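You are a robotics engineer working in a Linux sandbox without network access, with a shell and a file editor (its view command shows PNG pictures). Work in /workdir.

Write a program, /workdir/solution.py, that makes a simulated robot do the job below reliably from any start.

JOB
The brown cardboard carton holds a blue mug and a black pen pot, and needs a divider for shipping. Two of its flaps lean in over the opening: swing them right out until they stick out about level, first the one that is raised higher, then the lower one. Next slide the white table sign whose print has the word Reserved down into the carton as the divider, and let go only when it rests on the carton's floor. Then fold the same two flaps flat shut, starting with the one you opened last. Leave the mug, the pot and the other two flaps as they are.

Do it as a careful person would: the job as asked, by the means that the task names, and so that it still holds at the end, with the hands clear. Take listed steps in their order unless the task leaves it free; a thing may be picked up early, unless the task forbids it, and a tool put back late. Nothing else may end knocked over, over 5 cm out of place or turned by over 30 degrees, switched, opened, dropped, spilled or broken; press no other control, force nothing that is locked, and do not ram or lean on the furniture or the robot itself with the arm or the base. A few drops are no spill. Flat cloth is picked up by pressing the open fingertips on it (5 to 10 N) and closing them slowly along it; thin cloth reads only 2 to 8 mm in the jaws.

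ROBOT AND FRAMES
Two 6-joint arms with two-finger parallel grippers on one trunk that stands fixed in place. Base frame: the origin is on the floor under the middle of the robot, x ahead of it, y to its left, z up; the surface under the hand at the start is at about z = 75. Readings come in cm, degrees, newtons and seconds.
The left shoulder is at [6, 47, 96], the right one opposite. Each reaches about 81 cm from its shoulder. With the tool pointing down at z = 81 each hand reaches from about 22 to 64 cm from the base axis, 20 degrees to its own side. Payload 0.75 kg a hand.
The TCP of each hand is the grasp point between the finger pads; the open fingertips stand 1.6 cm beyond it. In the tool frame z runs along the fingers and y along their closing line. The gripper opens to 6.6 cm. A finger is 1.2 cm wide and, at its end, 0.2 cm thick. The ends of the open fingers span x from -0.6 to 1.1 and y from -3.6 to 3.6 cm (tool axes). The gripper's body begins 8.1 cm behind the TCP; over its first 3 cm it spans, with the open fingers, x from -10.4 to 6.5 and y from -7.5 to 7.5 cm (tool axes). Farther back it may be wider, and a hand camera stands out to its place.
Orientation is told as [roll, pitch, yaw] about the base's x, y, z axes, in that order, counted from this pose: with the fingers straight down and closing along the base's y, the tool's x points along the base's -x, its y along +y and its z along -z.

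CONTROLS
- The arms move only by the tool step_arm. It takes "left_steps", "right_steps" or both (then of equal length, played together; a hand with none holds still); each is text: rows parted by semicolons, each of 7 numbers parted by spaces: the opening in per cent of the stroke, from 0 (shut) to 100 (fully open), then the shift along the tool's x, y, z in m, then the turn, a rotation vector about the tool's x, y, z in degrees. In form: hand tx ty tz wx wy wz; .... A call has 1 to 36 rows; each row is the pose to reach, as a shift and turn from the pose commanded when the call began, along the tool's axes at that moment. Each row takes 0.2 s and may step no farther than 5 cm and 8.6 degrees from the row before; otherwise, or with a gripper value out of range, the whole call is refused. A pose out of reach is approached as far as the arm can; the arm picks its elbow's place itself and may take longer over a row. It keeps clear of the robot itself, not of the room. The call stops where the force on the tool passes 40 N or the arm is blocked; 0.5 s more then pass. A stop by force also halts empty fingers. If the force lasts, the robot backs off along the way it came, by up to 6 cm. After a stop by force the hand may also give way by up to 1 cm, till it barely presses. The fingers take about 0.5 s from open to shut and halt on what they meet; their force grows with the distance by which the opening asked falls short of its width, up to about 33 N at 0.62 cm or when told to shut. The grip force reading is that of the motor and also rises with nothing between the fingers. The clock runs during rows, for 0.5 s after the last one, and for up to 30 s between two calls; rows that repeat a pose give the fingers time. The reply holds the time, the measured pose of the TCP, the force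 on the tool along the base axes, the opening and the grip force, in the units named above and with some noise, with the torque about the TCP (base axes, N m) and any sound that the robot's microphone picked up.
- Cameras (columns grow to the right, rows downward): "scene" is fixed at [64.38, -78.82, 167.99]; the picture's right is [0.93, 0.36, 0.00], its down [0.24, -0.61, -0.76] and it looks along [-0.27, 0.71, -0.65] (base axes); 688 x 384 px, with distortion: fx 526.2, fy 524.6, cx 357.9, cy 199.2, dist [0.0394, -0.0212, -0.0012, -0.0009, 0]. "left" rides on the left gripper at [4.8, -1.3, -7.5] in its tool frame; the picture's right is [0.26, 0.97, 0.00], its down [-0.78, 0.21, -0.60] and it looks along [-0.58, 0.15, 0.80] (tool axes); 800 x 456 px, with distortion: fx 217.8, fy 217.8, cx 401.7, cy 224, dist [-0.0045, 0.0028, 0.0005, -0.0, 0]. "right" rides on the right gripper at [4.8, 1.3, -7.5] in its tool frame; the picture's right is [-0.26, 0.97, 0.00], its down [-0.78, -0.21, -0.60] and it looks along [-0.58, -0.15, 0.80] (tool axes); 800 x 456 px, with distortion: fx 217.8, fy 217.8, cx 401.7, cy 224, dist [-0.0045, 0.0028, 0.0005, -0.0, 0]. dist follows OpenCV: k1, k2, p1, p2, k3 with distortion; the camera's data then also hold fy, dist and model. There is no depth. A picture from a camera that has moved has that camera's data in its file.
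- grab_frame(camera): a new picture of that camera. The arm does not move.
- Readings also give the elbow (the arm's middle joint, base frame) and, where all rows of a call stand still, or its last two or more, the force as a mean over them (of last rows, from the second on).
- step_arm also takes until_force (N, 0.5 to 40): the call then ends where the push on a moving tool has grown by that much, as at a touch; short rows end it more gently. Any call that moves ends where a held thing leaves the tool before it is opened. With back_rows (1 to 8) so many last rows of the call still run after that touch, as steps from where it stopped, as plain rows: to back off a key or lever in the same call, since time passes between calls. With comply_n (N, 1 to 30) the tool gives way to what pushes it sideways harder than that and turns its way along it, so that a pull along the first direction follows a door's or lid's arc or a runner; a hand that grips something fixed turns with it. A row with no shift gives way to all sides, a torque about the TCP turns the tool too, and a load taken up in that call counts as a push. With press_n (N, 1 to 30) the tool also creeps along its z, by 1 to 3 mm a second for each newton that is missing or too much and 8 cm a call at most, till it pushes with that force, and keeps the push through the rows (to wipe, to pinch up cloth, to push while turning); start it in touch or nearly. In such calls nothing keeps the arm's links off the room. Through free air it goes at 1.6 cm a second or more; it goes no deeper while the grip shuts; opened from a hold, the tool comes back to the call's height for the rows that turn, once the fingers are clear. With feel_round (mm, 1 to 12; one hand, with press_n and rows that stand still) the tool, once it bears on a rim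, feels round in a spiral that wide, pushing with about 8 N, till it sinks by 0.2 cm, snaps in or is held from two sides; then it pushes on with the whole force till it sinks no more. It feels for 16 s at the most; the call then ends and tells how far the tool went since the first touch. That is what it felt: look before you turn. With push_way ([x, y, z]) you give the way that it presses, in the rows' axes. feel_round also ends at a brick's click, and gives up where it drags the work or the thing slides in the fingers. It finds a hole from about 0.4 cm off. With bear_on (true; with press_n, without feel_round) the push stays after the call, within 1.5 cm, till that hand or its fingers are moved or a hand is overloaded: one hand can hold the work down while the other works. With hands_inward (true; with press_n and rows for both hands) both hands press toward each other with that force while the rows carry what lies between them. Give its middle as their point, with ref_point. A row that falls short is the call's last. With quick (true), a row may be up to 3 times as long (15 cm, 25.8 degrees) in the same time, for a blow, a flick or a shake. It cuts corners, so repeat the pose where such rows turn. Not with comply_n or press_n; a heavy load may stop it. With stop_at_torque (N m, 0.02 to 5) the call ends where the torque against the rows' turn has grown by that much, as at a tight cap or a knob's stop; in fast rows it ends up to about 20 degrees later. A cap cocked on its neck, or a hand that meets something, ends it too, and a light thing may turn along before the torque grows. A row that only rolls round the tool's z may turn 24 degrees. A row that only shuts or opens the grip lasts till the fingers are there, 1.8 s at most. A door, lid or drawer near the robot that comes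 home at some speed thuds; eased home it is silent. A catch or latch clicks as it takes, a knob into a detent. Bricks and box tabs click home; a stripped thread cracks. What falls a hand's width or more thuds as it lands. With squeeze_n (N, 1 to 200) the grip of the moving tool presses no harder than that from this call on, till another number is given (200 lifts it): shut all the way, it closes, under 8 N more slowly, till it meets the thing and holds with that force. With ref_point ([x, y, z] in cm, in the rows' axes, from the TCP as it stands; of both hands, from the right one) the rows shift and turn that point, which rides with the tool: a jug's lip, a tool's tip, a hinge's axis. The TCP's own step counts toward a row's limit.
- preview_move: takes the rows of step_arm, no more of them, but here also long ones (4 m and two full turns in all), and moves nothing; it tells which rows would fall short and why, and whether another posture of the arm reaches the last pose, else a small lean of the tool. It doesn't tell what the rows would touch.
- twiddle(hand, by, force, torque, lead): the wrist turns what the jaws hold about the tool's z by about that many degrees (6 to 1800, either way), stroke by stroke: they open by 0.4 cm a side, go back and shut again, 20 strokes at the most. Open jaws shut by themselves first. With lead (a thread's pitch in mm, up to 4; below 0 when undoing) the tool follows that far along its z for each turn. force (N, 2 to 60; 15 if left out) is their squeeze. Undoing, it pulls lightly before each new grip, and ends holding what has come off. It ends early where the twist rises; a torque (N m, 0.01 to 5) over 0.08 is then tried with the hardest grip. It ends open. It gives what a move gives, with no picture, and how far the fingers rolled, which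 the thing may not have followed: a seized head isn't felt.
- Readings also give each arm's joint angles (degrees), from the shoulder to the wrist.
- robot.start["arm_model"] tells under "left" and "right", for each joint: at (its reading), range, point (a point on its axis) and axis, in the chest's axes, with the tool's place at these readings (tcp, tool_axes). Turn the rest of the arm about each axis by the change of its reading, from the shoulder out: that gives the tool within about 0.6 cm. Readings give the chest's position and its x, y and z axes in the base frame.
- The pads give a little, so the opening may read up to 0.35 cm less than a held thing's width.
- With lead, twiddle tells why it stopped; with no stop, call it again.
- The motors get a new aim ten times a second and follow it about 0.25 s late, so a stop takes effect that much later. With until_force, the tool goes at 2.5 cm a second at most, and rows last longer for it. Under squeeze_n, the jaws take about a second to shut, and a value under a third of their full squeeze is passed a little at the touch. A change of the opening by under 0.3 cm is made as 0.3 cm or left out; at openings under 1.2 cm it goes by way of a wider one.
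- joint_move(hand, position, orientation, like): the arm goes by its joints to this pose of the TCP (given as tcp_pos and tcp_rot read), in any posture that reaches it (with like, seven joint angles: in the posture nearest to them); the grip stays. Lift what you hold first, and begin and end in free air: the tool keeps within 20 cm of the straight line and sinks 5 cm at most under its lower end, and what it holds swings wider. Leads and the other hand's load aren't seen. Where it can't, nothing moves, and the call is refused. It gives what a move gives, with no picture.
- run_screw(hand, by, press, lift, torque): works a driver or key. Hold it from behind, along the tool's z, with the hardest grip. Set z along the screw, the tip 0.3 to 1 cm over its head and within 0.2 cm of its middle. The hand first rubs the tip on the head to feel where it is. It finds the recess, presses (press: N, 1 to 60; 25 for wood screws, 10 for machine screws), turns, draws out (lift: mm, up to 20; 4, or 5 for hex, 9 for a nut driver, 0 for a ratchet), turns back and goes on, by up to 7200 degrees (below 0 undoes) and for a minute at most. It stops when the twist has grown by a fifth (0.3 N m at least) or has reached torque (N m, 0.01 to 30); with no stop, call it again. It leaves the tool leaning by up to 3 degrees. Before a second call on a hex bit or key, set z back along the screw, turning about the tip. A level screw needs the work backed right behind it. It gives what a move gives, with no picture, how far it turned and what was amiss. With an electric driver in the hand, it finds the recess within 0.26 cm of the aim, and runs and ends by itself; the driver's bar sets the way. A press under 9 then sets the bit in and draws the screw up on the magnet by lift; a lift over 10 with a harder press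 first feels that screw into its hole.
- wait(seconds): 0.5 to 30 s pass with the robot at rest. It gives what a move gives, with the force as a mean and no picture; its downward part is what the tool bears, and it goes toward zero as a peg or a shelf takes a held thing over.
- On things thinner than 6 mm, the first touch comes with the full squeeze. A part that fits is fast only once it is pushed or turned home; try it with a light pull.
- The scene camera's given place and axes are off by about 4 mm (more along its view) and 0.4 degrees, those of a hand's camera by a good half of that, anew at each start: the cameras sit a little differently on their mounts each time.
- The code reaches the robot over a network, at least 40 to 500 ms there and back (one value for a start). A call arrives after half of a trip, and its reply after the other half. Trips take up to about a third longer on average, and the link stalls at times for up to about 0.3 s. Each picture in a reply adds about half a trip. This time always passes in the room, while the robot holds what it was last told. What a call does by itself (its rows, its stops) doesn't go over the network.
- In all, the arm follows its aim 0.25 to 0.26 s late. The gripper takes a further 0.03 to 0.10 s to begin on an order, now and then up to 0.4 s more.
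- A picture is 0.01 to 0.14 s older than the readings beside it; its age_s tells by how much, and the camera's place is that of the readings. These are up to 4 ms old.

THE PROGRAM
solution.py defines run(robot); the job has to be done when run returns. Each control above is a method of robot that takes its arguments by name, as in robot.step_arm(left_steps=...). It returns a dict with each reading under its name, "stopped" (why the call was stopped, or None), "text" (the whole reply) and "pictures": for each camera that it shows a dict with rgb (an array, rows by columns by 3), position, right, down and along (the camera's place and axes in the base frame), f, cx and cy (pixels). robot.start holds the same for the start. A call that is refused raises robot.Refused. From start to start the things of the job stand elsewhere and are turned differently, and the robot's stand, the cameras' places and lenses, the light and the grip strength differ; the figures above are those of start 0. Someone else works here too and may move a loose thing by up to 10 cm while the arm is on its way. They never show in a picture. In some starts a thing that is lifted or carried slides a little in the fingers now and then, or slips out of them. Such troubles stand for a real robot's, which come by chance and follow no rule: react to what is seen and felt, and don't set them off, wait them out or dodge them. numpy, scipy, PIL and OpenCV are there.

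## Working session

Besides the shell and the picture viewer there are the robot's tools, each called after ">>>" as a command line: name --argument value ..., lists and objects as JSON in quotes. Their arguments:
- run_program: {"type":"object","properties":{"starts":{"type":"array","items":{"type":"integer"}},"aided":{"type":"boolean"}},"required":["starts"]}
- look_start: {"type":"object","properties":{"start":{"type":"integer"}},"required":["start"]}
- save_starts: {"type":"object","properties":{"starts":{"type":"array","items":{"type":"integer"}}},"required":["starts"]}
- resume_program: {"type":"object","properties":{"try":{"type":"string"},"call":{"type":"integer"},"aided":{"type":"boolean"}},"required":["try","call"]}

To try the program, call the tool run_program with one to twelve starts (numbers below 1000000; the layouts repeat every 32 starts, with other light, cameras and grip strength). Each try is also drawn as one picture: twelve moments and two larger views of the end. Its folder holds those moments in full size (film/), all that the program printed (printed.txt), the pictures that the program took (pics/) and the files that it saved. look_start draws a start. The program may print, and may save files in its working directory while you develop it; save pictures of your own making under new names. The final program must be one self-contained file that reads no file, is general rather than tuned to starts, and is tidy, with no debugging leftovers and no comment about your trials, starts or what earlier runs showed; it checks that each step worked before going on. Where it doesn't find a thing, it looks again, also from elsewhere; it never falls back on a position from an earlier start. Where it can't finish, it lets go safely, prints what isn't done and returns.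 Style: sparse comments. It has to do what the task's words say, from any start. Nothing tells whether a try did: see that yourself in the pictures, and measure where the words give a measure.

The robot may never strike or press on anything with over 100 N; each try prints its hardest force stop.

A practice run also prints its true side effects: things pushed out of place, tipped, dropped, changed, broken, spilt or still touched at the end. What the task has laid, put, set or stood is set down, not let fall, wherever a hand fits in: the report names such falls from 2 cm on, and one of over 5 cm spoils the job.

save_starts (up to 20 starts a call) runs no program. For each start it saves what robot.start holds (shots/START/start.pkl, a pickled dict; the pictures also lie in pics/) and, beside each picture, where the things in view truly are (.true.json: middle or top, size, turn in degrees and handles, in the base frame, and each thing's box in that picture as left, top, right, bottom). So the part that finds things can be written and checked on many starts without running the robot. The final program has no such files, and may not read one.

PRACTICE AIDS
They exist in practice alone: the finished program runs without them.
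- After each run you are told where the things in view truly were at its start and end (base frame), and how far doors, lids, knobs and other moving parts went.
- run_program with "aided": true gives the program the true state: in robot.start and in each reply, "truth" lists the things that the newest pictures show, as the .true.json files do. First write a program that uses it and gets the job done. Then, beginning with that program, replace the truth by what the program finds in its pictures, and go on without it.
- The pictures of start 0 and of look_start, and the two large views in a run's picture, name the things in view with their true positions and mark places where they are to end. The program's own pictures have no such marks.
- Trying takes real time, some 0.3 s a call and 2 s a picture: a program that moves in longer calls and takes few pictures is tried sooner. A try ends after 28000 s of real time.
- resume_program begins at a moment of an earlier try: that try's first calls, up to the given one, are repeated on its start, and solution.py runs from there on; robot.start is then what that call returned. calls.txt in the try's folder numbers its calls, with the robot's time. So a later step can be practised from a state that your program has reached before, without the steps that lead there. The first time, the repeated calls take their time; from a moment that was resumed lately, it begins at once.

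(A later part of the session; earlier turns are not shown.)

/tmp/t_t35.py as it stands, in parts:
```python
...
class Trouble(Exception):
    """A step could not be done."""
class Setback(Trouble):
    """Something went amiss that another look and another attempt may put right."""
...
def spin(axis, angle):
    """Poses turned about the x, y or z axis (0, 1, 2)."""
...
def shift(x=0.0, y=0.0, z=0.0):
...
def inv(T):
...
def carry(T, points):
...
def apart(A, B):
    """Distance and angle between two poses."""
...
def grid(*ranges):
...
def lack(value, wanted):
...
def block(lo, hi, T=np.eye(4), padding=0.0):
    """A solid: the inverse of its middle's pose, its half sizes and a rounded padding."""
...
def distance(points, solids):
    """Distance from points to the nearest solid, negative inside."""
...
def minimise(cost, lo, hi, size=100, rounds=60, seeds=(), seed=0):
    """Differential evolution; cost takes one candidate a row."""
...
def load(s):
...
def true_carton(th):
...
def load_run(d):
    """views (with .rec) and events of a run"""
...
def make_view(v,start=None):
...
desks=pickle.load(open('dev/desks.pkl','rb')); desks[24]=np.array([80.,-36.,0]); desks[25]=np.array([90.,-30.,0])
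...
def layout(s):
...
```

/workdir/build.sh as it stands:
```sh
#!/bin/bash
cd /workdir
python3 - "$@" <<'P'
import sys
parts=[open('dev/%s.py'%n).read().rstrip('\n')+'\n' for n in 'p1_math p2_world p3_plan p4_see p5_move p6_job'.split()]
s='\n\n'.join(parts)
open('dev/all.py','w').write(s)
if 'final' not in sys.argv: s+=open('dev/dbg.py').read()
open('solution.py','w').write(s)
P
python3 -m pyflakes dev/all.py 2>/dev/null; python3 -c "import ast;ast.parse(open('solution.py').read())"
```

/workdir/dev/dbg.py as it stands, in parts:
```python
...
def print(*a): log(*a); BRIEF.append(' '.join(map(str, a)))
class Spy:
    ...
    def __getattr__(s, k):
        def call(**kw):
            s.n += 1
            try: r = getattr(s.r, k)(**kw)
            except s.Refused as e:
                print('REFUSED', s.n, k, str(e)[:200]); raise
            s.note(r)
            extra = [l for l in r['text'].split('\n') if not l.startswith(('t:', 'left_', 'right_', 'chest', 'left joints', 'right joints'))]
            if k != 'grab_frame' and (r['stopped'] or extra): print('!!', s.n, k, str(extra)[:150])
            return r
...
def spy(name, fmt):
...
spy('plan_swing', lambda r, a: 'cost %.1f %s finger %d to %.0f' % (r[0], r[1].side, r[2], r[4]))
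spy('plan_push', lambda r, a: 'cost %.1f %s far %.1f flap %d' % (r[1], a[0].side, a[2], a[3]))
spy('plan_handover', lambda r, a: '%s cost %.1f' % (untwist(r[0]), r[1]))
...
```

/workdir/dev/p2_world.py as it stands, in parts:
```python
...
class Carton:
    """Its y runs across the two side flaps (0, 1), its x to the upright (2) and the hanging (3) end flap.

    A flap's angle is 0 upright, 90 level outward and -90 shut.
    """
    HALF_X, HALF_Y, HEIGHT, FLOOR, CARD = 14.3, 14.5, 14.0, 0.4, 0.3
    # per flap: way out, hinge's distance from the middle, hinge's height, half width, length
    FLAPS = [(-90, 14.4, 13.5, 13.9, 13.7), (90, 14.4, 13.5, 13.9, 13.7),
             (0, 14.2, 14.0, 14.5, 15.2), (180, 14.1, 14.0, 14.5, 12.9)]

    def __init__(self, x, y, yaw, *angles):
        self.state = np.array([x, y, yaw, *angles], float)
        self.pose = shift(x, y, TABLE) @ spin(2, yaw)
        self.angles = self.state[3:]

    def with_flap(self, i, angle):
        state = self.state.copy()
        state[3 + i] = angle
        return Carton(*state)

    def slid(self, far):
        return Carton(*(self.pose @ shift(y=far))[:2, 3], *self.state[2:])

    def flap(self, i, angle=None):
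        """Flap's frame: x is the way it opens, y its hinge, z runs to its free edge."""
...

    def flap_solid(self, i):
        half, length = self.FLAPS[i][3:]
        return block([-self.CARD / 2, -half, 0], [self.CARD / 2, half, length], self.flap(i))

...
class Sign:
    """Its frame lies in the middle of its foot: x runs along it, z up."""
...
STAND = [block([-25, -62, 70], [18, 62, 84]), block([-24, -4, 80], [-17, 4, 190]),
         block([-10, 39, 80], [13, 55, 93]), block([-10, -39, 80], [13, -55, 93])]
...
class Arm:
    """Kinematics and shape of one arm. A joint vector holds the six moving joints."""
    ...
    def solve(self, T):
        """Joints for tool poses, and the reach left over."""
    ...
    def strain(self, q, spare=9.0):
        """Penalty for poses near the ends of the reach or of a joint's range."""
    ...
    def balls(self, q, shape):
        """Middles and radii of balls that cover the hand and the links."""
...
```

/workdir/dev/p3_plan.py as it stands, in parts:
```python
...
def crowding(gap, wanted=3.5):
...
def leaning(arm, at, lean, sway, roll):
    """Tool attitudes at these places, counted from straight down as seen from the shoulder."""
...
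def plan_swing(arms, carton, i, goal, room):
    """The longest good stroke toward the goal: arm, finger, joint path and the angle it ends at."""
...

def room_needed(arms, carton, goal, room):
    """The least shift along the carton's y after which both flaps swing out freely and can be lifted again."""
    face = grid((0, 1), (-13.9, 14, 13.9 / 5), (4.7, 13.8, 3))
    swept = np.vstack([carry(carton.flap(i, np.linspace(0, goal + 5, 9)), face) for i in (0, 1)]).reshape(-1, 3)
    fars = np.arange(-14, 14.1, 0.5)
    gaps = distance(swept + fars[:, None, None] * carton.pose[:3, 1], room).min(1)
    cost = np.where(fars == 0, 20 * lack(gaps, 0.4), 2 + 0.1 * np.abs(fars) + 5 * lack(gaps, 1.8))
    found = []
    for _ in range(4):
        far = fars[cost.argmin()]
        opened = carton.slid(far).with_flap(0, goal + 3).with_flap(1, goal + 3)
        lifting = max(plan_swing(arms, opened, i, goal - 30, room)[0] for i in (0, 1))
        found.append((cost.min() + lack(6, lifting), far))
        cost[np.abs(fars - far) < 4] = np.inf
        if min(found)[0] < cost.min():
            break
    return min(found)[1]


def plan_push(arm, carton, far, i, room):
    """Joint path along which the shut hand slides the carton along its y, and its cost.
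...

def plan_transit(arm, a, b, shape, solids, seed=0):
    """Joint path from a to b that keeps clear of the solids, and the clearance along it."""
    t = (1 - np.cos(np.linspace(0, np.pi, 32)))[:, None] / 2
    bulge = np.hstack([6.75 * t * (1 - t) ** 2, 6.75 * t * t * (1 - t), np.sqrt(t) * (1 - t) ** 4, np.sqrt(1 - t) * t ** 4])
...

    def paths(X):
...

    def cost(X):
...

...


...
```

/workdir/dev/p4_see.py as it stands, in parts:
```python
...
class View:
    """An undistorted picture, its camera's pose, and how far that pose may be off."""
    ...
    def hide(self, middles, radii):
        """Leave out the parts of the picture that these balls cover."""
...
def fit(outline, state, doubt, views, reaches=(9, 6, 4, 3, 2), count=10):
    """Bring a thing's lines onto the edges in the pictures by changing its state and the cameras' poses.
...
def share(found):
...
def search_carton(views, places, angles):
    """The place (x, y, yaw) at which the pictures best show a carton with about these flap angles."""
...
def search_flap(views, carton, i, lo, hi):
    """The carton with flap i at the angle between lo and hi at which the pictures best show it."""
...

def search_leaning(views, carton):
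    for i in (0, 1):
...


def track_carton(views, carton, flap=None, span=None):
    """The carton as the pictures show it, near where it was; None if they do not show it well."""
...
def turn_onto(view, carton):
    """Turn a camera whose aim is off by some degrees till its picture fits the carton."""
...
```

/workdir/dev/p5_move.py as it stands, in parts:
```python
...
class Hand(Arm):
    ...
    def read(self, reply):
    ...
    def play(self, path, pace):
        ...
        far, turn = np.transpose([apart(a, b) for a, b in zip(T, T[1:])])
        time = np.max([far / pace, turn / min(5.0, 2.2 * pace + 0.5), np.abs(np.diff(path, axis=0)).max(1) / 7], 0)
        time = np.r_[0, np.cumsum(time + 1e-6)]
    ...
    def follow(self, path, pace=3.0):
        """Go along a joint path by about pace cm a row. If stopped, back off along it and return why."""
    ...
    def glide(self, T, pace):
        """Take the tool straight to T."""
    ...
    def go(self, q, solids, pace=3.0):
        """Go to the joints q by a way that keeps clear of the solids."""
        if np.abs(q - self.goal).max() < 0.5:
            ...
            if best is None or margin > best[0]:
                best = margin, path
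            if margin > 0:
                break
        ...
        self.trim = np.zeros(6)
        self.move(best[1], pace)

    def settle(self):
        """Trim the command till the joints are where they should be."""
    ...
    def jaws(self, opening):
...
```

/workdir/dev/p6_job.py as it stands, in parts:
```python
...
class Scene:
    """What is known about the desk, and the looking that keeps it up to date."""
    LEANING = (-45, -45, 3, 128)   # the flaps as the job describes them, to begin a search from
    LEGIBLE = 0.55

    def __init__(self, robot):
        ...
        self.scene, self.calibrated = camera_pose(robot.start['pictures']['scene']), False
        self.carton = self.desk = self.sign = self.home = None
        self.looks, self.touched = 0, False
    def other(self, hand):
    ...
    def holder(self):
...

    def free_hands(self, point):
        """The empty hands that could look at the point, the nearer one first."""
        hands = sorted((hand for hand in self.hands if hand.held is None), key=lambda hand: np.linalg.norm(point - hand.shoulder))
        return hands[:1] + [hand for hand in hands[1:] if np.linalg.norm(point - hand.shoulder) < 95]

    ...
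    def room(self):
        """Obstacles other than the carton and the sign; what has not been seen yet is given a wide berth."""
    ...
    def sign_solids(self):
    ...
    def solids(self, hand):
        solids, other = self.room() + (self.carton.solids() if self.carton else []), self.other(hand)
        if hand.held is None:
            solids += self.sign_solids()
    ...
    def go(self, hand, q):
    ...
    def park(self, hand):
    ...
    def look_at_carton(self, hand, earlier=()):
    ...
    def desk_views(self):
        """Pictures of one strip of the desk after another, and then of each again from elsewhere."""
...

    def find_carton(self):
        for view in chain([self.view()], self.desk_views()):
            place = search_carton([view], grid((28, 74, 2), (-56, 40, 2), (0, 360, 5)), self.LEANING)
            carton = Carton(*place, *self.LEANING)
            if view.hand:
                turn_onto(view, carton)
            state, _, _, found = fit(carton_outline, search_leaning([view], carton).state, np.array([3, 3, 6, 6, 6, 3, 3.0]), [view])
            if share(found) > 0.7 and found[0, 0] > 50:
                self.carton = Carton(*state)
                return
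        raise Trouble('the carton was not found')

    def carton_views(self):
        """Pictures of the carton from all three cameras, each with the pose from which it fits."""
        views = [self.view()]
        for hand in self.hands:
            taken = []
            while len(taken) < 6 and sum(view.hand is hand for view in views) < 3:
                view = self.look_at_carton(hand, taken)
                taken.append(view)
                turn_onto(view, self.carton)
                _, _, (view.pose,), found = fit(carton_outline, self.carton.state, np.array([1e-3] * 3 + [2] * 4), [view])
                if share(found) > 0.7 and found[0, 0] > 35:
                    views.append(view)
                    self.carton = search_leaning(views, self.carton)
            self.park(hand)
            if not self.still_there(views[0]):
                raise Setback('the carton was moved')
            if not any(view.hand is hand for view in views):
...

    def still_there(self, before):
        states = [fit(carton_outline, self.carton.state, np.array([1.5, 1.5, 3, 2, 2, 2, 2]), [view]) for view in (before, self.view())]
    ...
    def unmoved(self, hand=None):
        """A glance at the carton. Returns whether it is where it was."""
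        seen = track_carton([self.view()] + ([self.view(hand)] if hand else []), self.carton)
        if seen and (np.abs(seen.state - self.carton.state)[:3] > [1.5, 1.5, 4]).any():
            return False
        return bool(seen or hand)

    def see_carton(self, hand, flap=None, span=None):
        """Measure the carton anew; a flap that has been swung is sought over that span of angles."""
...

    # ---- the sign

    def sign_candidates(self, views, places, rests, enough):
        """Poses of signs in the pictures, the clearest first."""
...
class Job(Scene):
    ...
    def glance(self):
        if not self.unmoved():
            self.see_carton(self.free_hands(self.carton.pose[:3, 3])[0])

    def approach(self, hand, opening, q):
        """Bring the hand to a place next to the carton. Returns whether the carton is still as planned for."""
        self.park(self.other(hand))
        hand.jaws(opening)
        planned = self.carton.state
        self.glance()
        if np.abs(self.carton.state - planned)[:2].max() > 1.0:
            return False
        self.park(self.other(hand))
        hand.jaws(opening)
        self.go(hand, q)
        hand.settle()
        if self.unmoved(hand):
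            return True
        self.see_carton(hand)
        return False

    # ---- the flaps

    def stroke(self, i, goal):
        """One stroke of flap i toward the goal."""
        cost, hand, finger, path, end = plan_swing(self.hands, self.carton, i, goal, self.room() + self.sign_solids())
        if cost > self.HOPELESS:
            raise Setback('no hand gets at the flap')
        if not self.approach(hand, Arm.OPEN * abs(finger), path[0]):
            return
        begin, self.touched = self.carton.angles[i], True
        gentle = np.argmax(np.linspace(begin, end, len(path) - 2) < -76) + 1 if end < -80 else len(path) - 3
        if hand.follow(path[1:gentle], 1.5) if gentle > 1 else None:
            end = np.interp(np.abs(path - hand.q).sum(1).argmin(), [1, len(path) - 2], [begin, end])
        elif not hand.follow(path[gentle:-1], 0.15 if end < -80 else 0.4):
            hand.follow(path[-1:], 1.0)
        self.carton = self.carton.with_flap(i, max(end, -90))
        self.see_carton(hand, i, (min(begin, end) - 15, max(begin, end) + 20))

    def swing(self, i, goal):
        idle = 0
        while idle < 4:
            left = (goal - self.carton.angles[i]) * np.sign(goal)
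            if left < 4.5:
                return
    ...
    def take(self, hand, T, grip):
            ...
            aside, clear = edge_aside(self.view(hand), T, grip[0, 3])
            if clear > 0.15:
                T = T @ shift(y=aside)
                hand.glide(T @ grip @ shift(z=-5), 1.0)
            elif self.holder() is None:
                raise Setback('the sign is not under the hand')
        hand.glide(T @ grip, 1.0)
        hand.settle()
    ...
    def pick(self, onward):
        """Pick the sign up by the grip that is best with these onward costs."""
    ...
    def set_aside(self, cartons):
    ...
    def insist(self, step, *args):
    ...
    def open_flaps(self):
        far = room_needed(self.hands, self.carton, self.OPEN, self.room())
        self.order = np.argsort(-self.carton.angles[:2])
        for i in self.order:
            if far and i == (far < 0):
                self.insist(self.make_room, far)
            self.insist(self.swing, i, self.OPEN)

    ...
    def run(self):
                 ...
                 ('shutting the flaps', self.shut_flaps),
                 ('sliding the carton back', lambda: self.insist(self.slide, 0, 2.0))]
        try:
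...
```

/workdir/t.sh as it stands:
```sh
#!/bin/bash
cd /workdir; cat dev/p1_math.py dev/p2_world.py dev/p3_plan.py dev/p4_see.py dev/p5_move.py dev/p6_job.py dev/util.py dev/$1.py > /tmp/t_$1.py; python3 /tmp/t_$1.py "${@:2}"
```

View /tmp/m.png

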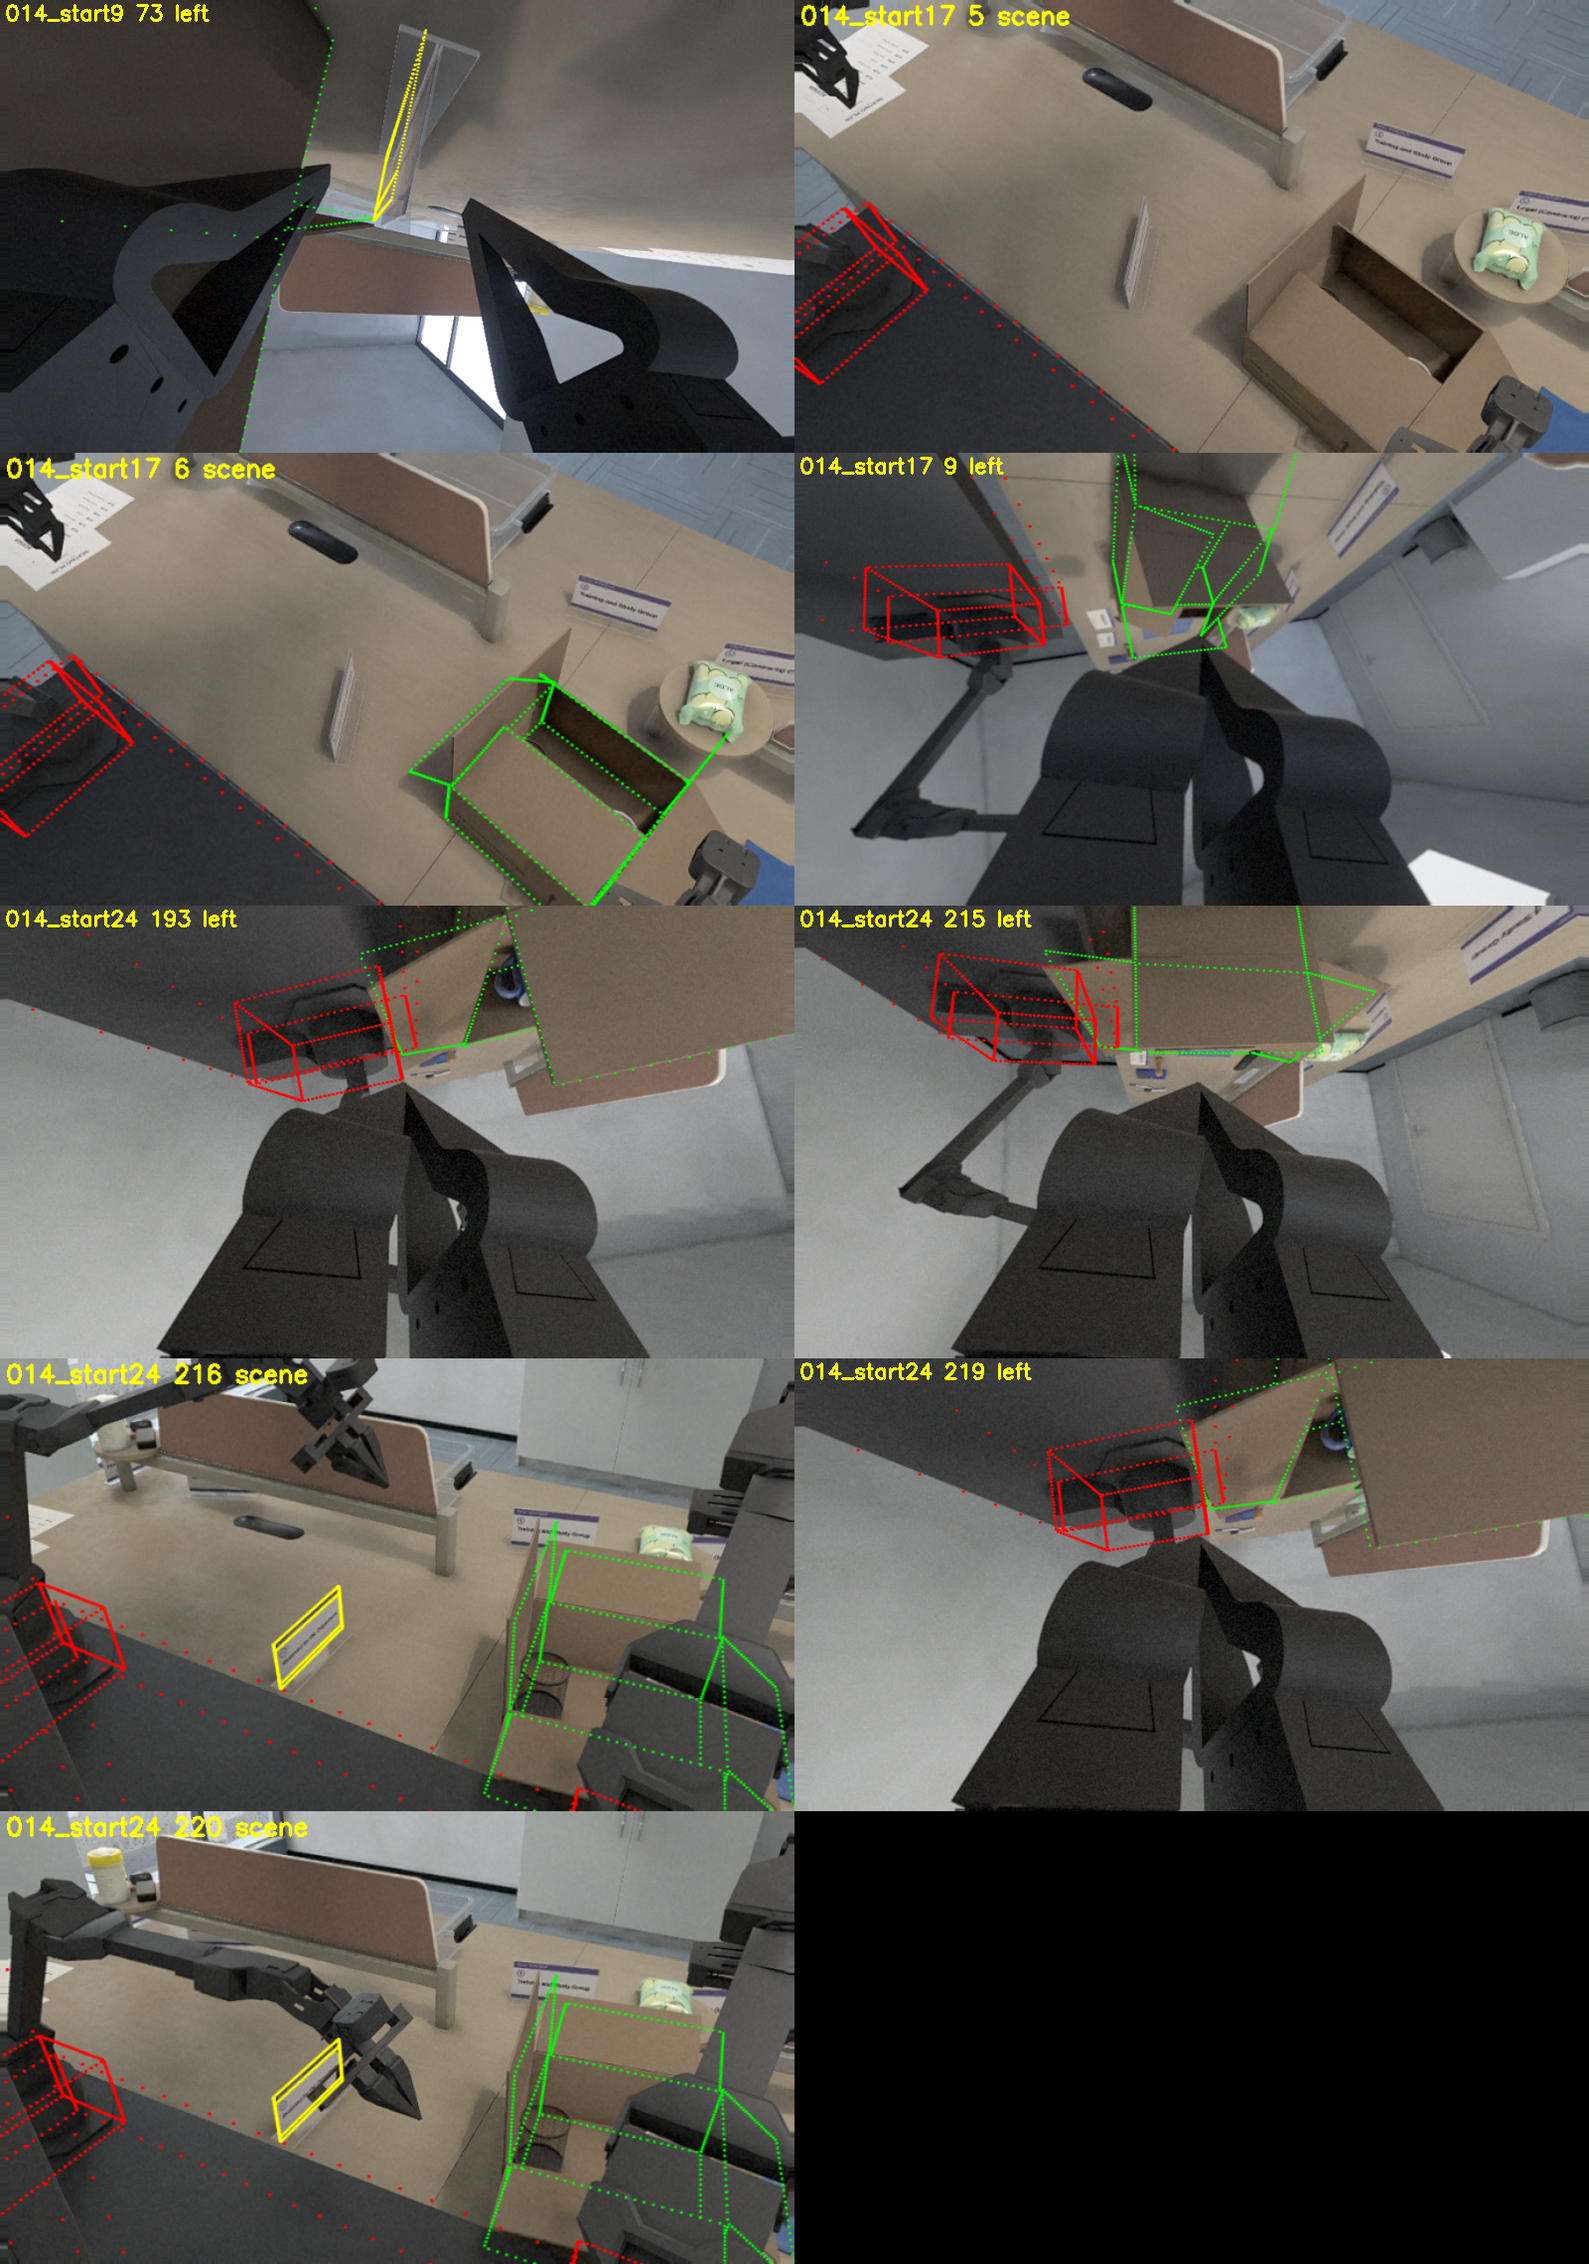

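```bash
cd /workdir && python3 - <<'E'
p=open('dev/p2_world.py').read()
p=p.replace('''    def slid(self, far):
        return Carton(*(self.pose @ shift(y=far))[:2, 3], *self.state[2:])
''','''    def slid(self, move):
        return Carton(*(self.pose @ shift(*move))[:2, 3], *self.state[2:])
''')
p=p.replace('''             (0, 14.2, 14.0, 14.5, 15.2), (180, 14.1, 14.0, 14.5, 12.9)]
''','''             (0, 14.2, 14.0, 14.5, 15.2), (180, 14.1, 14.0, 14.5, 12.9)]
    LEANING = (-45, -45, 3, 128)   # the flaps' angles to begin a search from
''')
p=p.replace('''    def flap_solid(self, i):''','''    def flap_points(self, i, angles):
        half, length = self.FLAPS[i][3:]
        return carry(self.flap(i, angles), grid((0, 1), (-1, 1.1, 0.2), (0.25, 1.1, 0.25)) * [0, half, length])

    def flap_solid(self, i):''')
open('dev/p2_world.py','w').write(p)

p=open('dev/p3_plan.py').read()
a=p.index('def room_needed'); b=p.index('def plan_transit')
p=p[:a]+'''def plan_push(arm, carton, move, i, room):
    """Joint path along which the shut hand slides the carton along one of its axes, and its cost.

    The hand pushes on the wall under flap i or, where that flap leans toward it, squarely on its free edge.
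    """
    way, far = carton.pose[:3, :2] @ move / np.hypot(*move), np.hypot(*move)
    shape, fingers, others = arm.shape(), 2 * len(Arm.FINGER), carton.solids()
    ahead = carton.flap(i, 0)[:3, 0] @ way > 0
    by_edge = ahead and carton.angles[i] < -20
    if by_edge:
        frame = carton.flap(i) @ shift(z=Carton.FLAPS[i][4]) @ spin(1, 90) @ spin(2, 180)
        pushed = others.pop(i)
    else:
        frame = carton.flap(i, 0) @ spin(2, 180 * ahead)
        pushed = block([0.15, -Carton.HALF_X, 0], [-10, Carton.HALF_X, -Carton.HEIGHT], frame)
        del others[4 + i]
    travel = np.r_[-2.0, np.linspace(0, far, 5), far - 2.0]

    def poses(X):
        at = (frame @ shift(*X[:, :3].T))[:, :3, 3]
        T = leaning(arm, at, *X[:, 3:].T)
        T[:, :3, 3] = at - 1.6 * T[:, :3, 2]
        return shift(*np.outer(way, travel)) @ T[:, None]

    def cost(X):
        T = poses(X)
        q, spare = arm.solve(T)
        middles, radii = arm.balls(q, shape)
        own, rest = distance(middles[:, 1], [pushed]) - radii, distance(middles[:, :2], others).min(1) - radii
        total = (arm.strain(q, spare) + crowding((distance(middles, room) - radii).min(-1), 2.5)).max(-1)
        if by_edge:
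            x, _, z = np.moveaxis(Arm.RIDGES @ np.swapaxes(T[:, 1, :3, :3], 1, 2) @ frame[:3, :3], -1, 0)
            total += (np.degrees(np.arctan2(x, z)).min(-1) / 8) ** 2 + ((carton.angles[i] + 62) / 5) ** 2 + 1
        return (total + 30 * np.abs(own[:, :fingers].min(-1)) + crowding(rest[:, :fingers].min(-1) + 0.5, 2.5)
                + crowding(np.minimum(own, rest)[:, fingers:].min(-1)) + (X[:, 1] / (5 if ahead and not by_edge else 3)) ** 2
                + 0.2 * (X[:, 2] + 4.5) ** 2)

    lo, hi = [-2, -11.5, -9, -45, -90, -180], [6, 11.5, -2.0, 100, 90, 180]
    best, least = minimise(cost, lo, hi, 120, 120, np.random.default_rng(0).uniform(lo, hi, (5000, 6)))
    return arm.solve(poses(best[None])[0])[0], least


def plan_slide(arms, carton, move, room):
    """The best push for that move: its joint path, its cost and the arm."""
    return min(((*plan_push(arm, carton, move, i, room), arm) for arm in arms for i in ((2,) if move[0] else (0, 1))),
               key=lambda plan: plan[1])


def room_needed(arms, carton, i, goal, room):
    """The least move, in the carton's axes, after which flap i swings out freely and can be lifted again."""
    moves = np.vstack([grid((0, 1), (-14, 14.1, 0.5)), grid((-18, 18.1, 0.5), (0, 1))])
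    fars, opened = np.hypot(*moves.T), [k for k in (0, 1) if k == i or carton.angles[k] > 0]
    cost = 2.0 * (fars > 0) + 0.1 * fars
    for k in range(4):
        swept = carton.flap_points(k, np.linspace(0, goal + 5, 9) if k < 2 else None).reshape(-1, 3)
        gaps = distance(swept + (moves @ carton.pose[:3, :2].T)[:, None], room).min(1)
        short = lack(gaps, np.where(fars > 0, 1.8, 0.4))
        if k > 1:
            cost += 10 * lack(gaps, min(gaps[fars == 0][0], 1.8))
        else:
            cost += 10 * short if k in opened else np.minimum(short, 1) * (fars > 0)
    found = []
    while len(found) < 6 and (not found or min(found)[0] > cost.min()):
        move = moves[cost.argmin()]
        after = Carton(*carton.slid(move).state[:3], goal + 3, goal + 3, *carton.angles[2:])
        lifting = max(plan_swing(arms, after, k, goal - 30, room)[0] for k in opened)
        pushing = plan_slide(arms, carton, move, room)[1] if move.any() else 0
        found.append((cost.min() + lack(6, lifting) + lack(6, pushing), *move))
        cost[np.hypot(*(moves - move).T) < (4 if pushing < 25 else np.hypot(*move))] = np.inf
    return np.array(min(found)[1:])


'''+p[b:]
open('dev/p3_plan.py','w').write(p)

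p=open('dev/p4_see.py').read()
a=p.index('def search_leaning'); b=p.index('def track_carton')
p=p[:a]+'''def orient_carton(views, carton, turns):
    """Fit the carton with its leaning flaps to the pictures, turned by whichever of the angles fits best.

    The last picture's camera is put where it fits. Returns the carton and what that picture shows of it.
    """
    last, pose, options = views[-1], views[-1].pose, []
    for turn in turns:
        guess, last.pose = Carton(*carton.state[:3] + [0, 0, turn], *(Carton.LEANING if turn else carton.angles)), pose
        if last.hand:
            turn_onto(last, guess)
        for i in (0, 1):
            guess = search_flap(views, guess, i, -85, -5)
        options.append(fit(carton_outline, guess.state, np.array([3, 3, 6, 6, 6, 3, 3.0]), views))
    state, _, cameras, found = max(options, key=lambda option: (option[3] @ [2, -1]).sum())
    last.pose = cameras[-1] if last.hand else pose
    return Carton(*state), found[-1:]


'''+p[b:]
open('dev/p4_see.py','w').write(p)

p=open('dev/p5_move.py').read()
p=p.replace("turn / min(5.0, 2.2 * pace + 0.5)","turn / np.minimum(5.0, 2.2 * pace + 0.5)")
p=p.replace("                best = margin, path\n","                best = margin, path, gap\n")
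p=p.replace("self.move(best[1], pace)","self.move(best[1], np.clip(0.45 * best[2], 1.0, pace))")
p=p.replace('"""Go to the joints q by a way that keeps clear of the solids."""','"""Go to the joints q by a way that keeps clear of the solids, and slowly where it is near them."""')
open('dev/p5_move.py','w').write(p)

p=open('dev/p6_job.py').read()
p=p.replace("    LEANING = (-45, -45, 3, 128)   # the flaps as the job describes them, to begin a search from\n","")
p=p.replace("self.carton = self.desk = self.sign = self.home = None","self.carton = self.desk = self.sign = self.home = self.doubted = None")
p=p.replace('''        solids, other = self.room() + (self.carton.solids() if self.carton else []), self.other(hand)
''','''        solids, other = self.room(), self.other(hand)
        if self.carton:
            solids += self.carton.solids() if self.calibrated else [block([-16, -16, 0], [16, 16, 29], self.carton.pose)]
''')
a=p.index('    def find_carton'); b=p.index('    def still_there')
p=p[:a]+'''    def find_carton(self):
        for view in chain([self.view()], self.desk_views()):
            place = search_carton([view], grid((28, 74, 2), (-56, 40, 2), (0, 360, 5)), Carton.LEANING)
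            carton, found = orient_carton([view], Carton(*place, *Carton.LEANING), range(0, 360, 90))
            if share(found) > 0.7 and found[0, 0] > 50:
                self.carton = carton
                return
        raise Trouble('the carton was not found')

    def carton_views(self):
        """Pictures of the carton from all three cameras, each with the pose from which it fits."""
        views = [self.view()]
        for hand in self.free_hands(self.carton.pose[:3, 3], np.inf):
            taken = []
            while len(taken) < 6 and sum(view.hand is hand for view in views) < 3:
                taken.append(self.look_at_carton(hand, taken))
                carton, found = orient_carton(views + taken[-1:], self.carton, range(0, 360, 90 if len(views) < 3 else 360))
                if share(found) > 0.7 and found[0, 0] > 35:
                    views.append(taken[-1])
                    self.carton = carton
            self.park(hand)
            if not self.still_there(views[0]):
                raise Setback('the carton was moved')
        if len(views) < 3:
            raise Setback('the hand cameras do not show the carton')
        return views

'''+p[b:]
p=p.replace('''    def free_hands(self, point):''','''    def free_hands(self, point, reach=95):''').replace("np.linalg.norm(point - hand.shoulder) < 95]","np.linalg.norm(point - hand.shoulder) < reach]")
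a=p.index('    def approach'); b=p.index('    # ---- the sign\n\n    def divided')
p=p[:a]+'''    def approach(self, hand, opening, q):
        """Bring the hand to a place next to the carton. Returns whether the carton is still as planned for."""
        self.park(self.other(hand))
        if self.unmoved():
            hand.jaws(opening)
            self.go(hand, q)
            hand.settle()
            if self.unmoved(hand):
                return True
        self.see_carton(hand)
        return False

    # ---- the carton

    def slide(self, move):
        """Slide the carton along one of its axes. Returns whether a hand can do that."""
        divided = self.divided()
        path, cost, hand = plan_slide(self.hands, self.carton, move, self.room() + ([] if divided else self.sign_solids()))
        if cost < self.HOPELESS and self.approach(hand, 0.0, path[0]):
            before, self.touched = self.carton, True
            if not hand.follow(path[1:-1], 0.15):
                self.carton = before.slid(move)
                hand.follow(path[-1:], 1.0)
            self.see_carton(hand)
            if divided:
                self.sign = self.carton.pose @ inv(before.pose) @ self.sign
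        return cost < self.HOPELESS

    def make_room(self, i):
        """Slide the carton till flap i has room to swing out, and take the sign out of its way."""
        for _ in range(4):
            move = room_needed(self.hands, self.carton, i, self.OPEN, self.room())
            cartons = [self.carton.slid(part * move) for part in np.linspace(0, 1, 5)]
            gaps = [distance(carry(self.sign, Sign.BALLS[:, :3]), carton.solids()).min() for carton in cartons]
            if self.holder() or min(gaps) < min(gaps[0] - 0.5, 2.0):
                self.pick(0)
                self.set_aside([cartons[0], cartons[-1].with_flap(0, self.OPEN).with_flap(1, self.OPEN)])
            if not move.any() or not self.slide(move):
                return

    def put_back(self):
        for _ in range(6):
            left = (self.home - self.carton.state[:2]) @ self.carton.pose[:2, :2]
            moves = sorted((move for move in np.diag(left) if np.hypot(*move) > 1.8), key=lambda move: -np.hypot(*move))
            if not any(self.slide(move) for move in moves):
                break
        if np.hypot(*(self.home - self.carton.state[:2])) > 4:
            raise Trouble('the carton is out of its place')

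    # ---- the flaps

    def stroke(self, i, goal):
        """One stroke of flap i toward the goal; its end is gentle."""
        cost, hand, finger, path, end = plan_swing(self.hands, self.carton, i, goal, self.room() + self.sign_solids())
        if cost > self.HOPELESS:
            raise Setback('no hand gets at the flap')
        if not self.approach(hand, Arm.OPEN * abs(finger), path[0]):
            return
        begin, self.touched = self.carton.angles[i], True
        angles = np.r_[begin, np.linspace(begin, end, len(path) - 2)]
        if hand.follow(path[1:-1], np.select([angles[1:] < min(-80, begin), angles[1:] > max(70, begin)], [0.15, 0.5], 1.2)):
            end = angles[np.abs(path[:-1] - hand.q).sum(1).argmin()]
        else:
            hand.follow(path[-1:], 1.0)
        self.carton = self.carton.with_flap(i, max(end, -90))
        self.see_carton(hand, i, (min(begin, end) - 15, max(begin, end) + 20))

    def swing(self, i, goal):
        def left():
            return (goal - self.carton.angles[i]) * np.sign(goal)

        idle = 0
        while left() > 4.5 and idle < (2 if left() < 30 else 5):
            if goal > 0:
                self.make_room(i)
            before = left()
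            self.stroke(i, goal)
            idle += before - left() < 8
        if left() > (30 if goal > 0 else 8):
            raise Trouble('a flap stays at %.0f degrees' % self.carton.angles[i])

'''+p[b:]
p=p.replace('''        if not self.unmoved():
            self.see_carton(self.free_hands(self.carton.pose[:3, 3])[0])
''','''        if not self.unmoved():
            self.see_carton(self.free_hands(self.carton.pose[:3, 3])[0])
''')
p=p.replace('''        if seen and (np.abs(seen.state - self.carton.state)[:3] > [1.5, 1.5, 4]).any():
            return False
        return bool(seen or hand)
''','''        return not seen or (np.abs(seen.state - self.carton.state)[:3] < [1.5, 1.5, 4]).all()
''')
p=p.replace('"""A glance at the carton. Returns whether it is where it was."""','"""A glance at the carton. Returns False if it shows that the carton has moved."""')
p=p.replace('''            if clear > 0.15:
                T = T @ shift(y=aside)
                hand.glide(T @ grip @ shift(z=-5), 1.0)
            elif self.holder() is None:
                raise Setback('the sign is not under the hand')
''','''            if clear > 0.15 and abs(aside) < 2:
                T = T @ shift(y=aside)
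                hand.glide(T @ grip @ shift(z=-5), 1.0)
            elif self.holder() is None and (self.doubted is None or apart(self.doubted, T)[0] > 2):
                self.doubted = T
                raise Setback('the sign does not show under the hand')
''')
p=p.replace('''        far = room_needed(self.hands, self.carton, self.OPEN, self.room())
        self.order = np.argsort(-self.carton.angles[:2])
        for i in self.order:
            if far and i == (far < 0):
                self.insist(self.make_room, far)
''','''        self.order = np.argsort(-self.carton.angles[:2])
        for i in self.order:
''')
p=p.replace("lambda: self.insist(self.slide, 0, 2.0))]","lambda: self.insist(self.put_back))]")
open('dev/p6_job.py','w').write(p)
p=open('dev/dbg.py').read()
p=p.replace("'left joints', 'right joints'))]","'left joints', 'right joints', 'stops so far'))]")
p=p.replace("spy('plan_push', lambda r, a: 'cost %.1f %s far %.1f flap %d' % (r[1], a[0].side, a[2], a[3]))","spy('plan_slide', lambda r, a: 'cost %.1f %s move %s' % (r[1], r[2].side, a[2]))\nspy('orient_carton', lambda r, a: '%s %s' % (r[0].state, r[1]))")
p=p.replace("str(extra)[:150]","str(extra)[:110]")
open('dev/dbg.py','w').write(p)
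E
cat > dev/t28.py <<'E'
desks[24]=np.array([76,-41.1,0])
for s in eval(sys.argv[1]):
    t0=time.time()
    st,arms,C,D,S=layout(s); room=STAND+D.solids(); home=C.state[:2]; out=''
    for i in (0,1):
        for _ in range(3):
            m=room_needed(arms,C,i,95,room)
            if not m.any(): break
            r=plan_slide(arms,C,m,room); out+=' f%d %s %s %.1f'%(i,m,r[2].side[0],r[1]); C=C.slid(m)
        C=C.with_flap(i,97)
    C=C.with_flap(0,-90).with_flap(1,-90)
    for m in np.diag((home-C.state[:2])@C.pose[:2,:2]):
        if np.hypot(*m)>1.8: out+=' back %.1f'%plan_slide(arms,C,m,room)[1]; C=C.slid(m)
    if out: print(s,out,'[%.0f]'%(time.time()-t0),flush=True)
E
cat > dev/t36.py <<'E'
bad=0
for s in range(32):
    st,th=load(s); v=View(st['pictures']['scene'],(0.4,0.4)); v.hand=None
    for side in ('left','right'):
        a=Arm(st,side); v.hide(*a.balls(np.delete(st[side+'_joint angles'],2),a.shape(6.6)))
    place = search_carton([v], grid((28, 74, 2), (-56, 40, 2), (0, 360, 5)), Carton.LEANING)
    c,f=orient_carton([v],Carton(*place,*Carton.LEANING),range(0,360,90))
    e=c.state[:3]-true_carton(th); e[2]=(e[2]+180)%360-180
    if np.abs(e).max()>3 or share(f)<0.72: print(s,e,c.angles,f,'%.2f'%share(f))
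V,E=load_run('014_start17'); v=make_view(V[0])
place = search_carton([v], grid((28, 74, 2), (-56, 40, 2), (0, 360, 5)), Carton.LEANING)
c,f=orient_carton([v],Carton(*place,*Carton.LEANING),range(0,360,90)); print(c.state,f)
c=Carton(51.5,-32.6,262.7,-74,-35,0,130); w=make_view(V[2]); c,f=orient_carton([v,w],c,range(0,360,90)); print(c.state,f)
E
export OMP_NUM_THREADS=1; (./t.sh t28 "[24,1,8,10,11,13,17,18,19,20,26,27,30]" > /tmp/a.txt 2>&1 & ./t.sh t36 > /tmp/b.txt 2>&1; wait); cat /tmp/a.txt /tmp/b.txt
```

```text
24  f0 [ 0.  12.5] r 1.2 f1 [15.  0.] r 1.7 back 2.4 back 1.4 [67]
1  f1 [ 0. -8.] r 1.9 back 0.0 [13]
8  f1 [  0.  -10.5] r 0.7 back 0.0 [13]
10  f0 [0. 9.] r 1.3 back 0.0 [13]
11  f0 [ 0. 12.] r 1.3 back 0.4 [33]
13  f0 [0.  7.5] r 1.3 back 0.3 [27]
17  f0 [ 0.  10.5] r 1.3 f1 [5. 0.] r 1.7 back 0.6 back 0.3 [27]
18  f1 [ 0.  -3.5] r 0.5 back 0.0 [14]
19  f0 [0.  5.5] r 2.3 back 0.0 [12]
20  f0 [ 0.  10.5] r 1.3 back 0.3 [15]
26  f0 [0.  4.5] r 1.3 back 0.1 [15]
27  f0 [0.  2.5] r 1.3 back 0.0 [14]
27 [ 1.5  1.8 98.4] [-15.7 -15.6   2.7 128. ] [[40.8 59.4]] 0.63
[ 51.5 -32.6 262.7 -74.2 -35.   -0.7 130.7] [[108.  131.2]]
[ 51.5 -33.1 443.1 -35.6 -59.3   2.7 127.1] [[73.2 94.3]]
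```

```bash
cd /workdir && ./build.sh && wc -l solution.py dev/p*.py && ls runs | tail -20
```

```text
  1789 solution.py
   121 dev/p1_math.py
   185 dev/p2_world.py
   330 dev/p3_plan.py
   369 dev/p4_see.py
   143 dev/p5_move.py
   552 dev/p6_job.py
  3489 total
008_start7
009_start1
010_start0
010_start2
010_start3
010_start4
010_start5
010_start6
011_start10
011_start13
011_start3
011_start8
012_start8
013_start8
014_start10
014_start11
014_start17
014_start24
014_start25
014_start9
```

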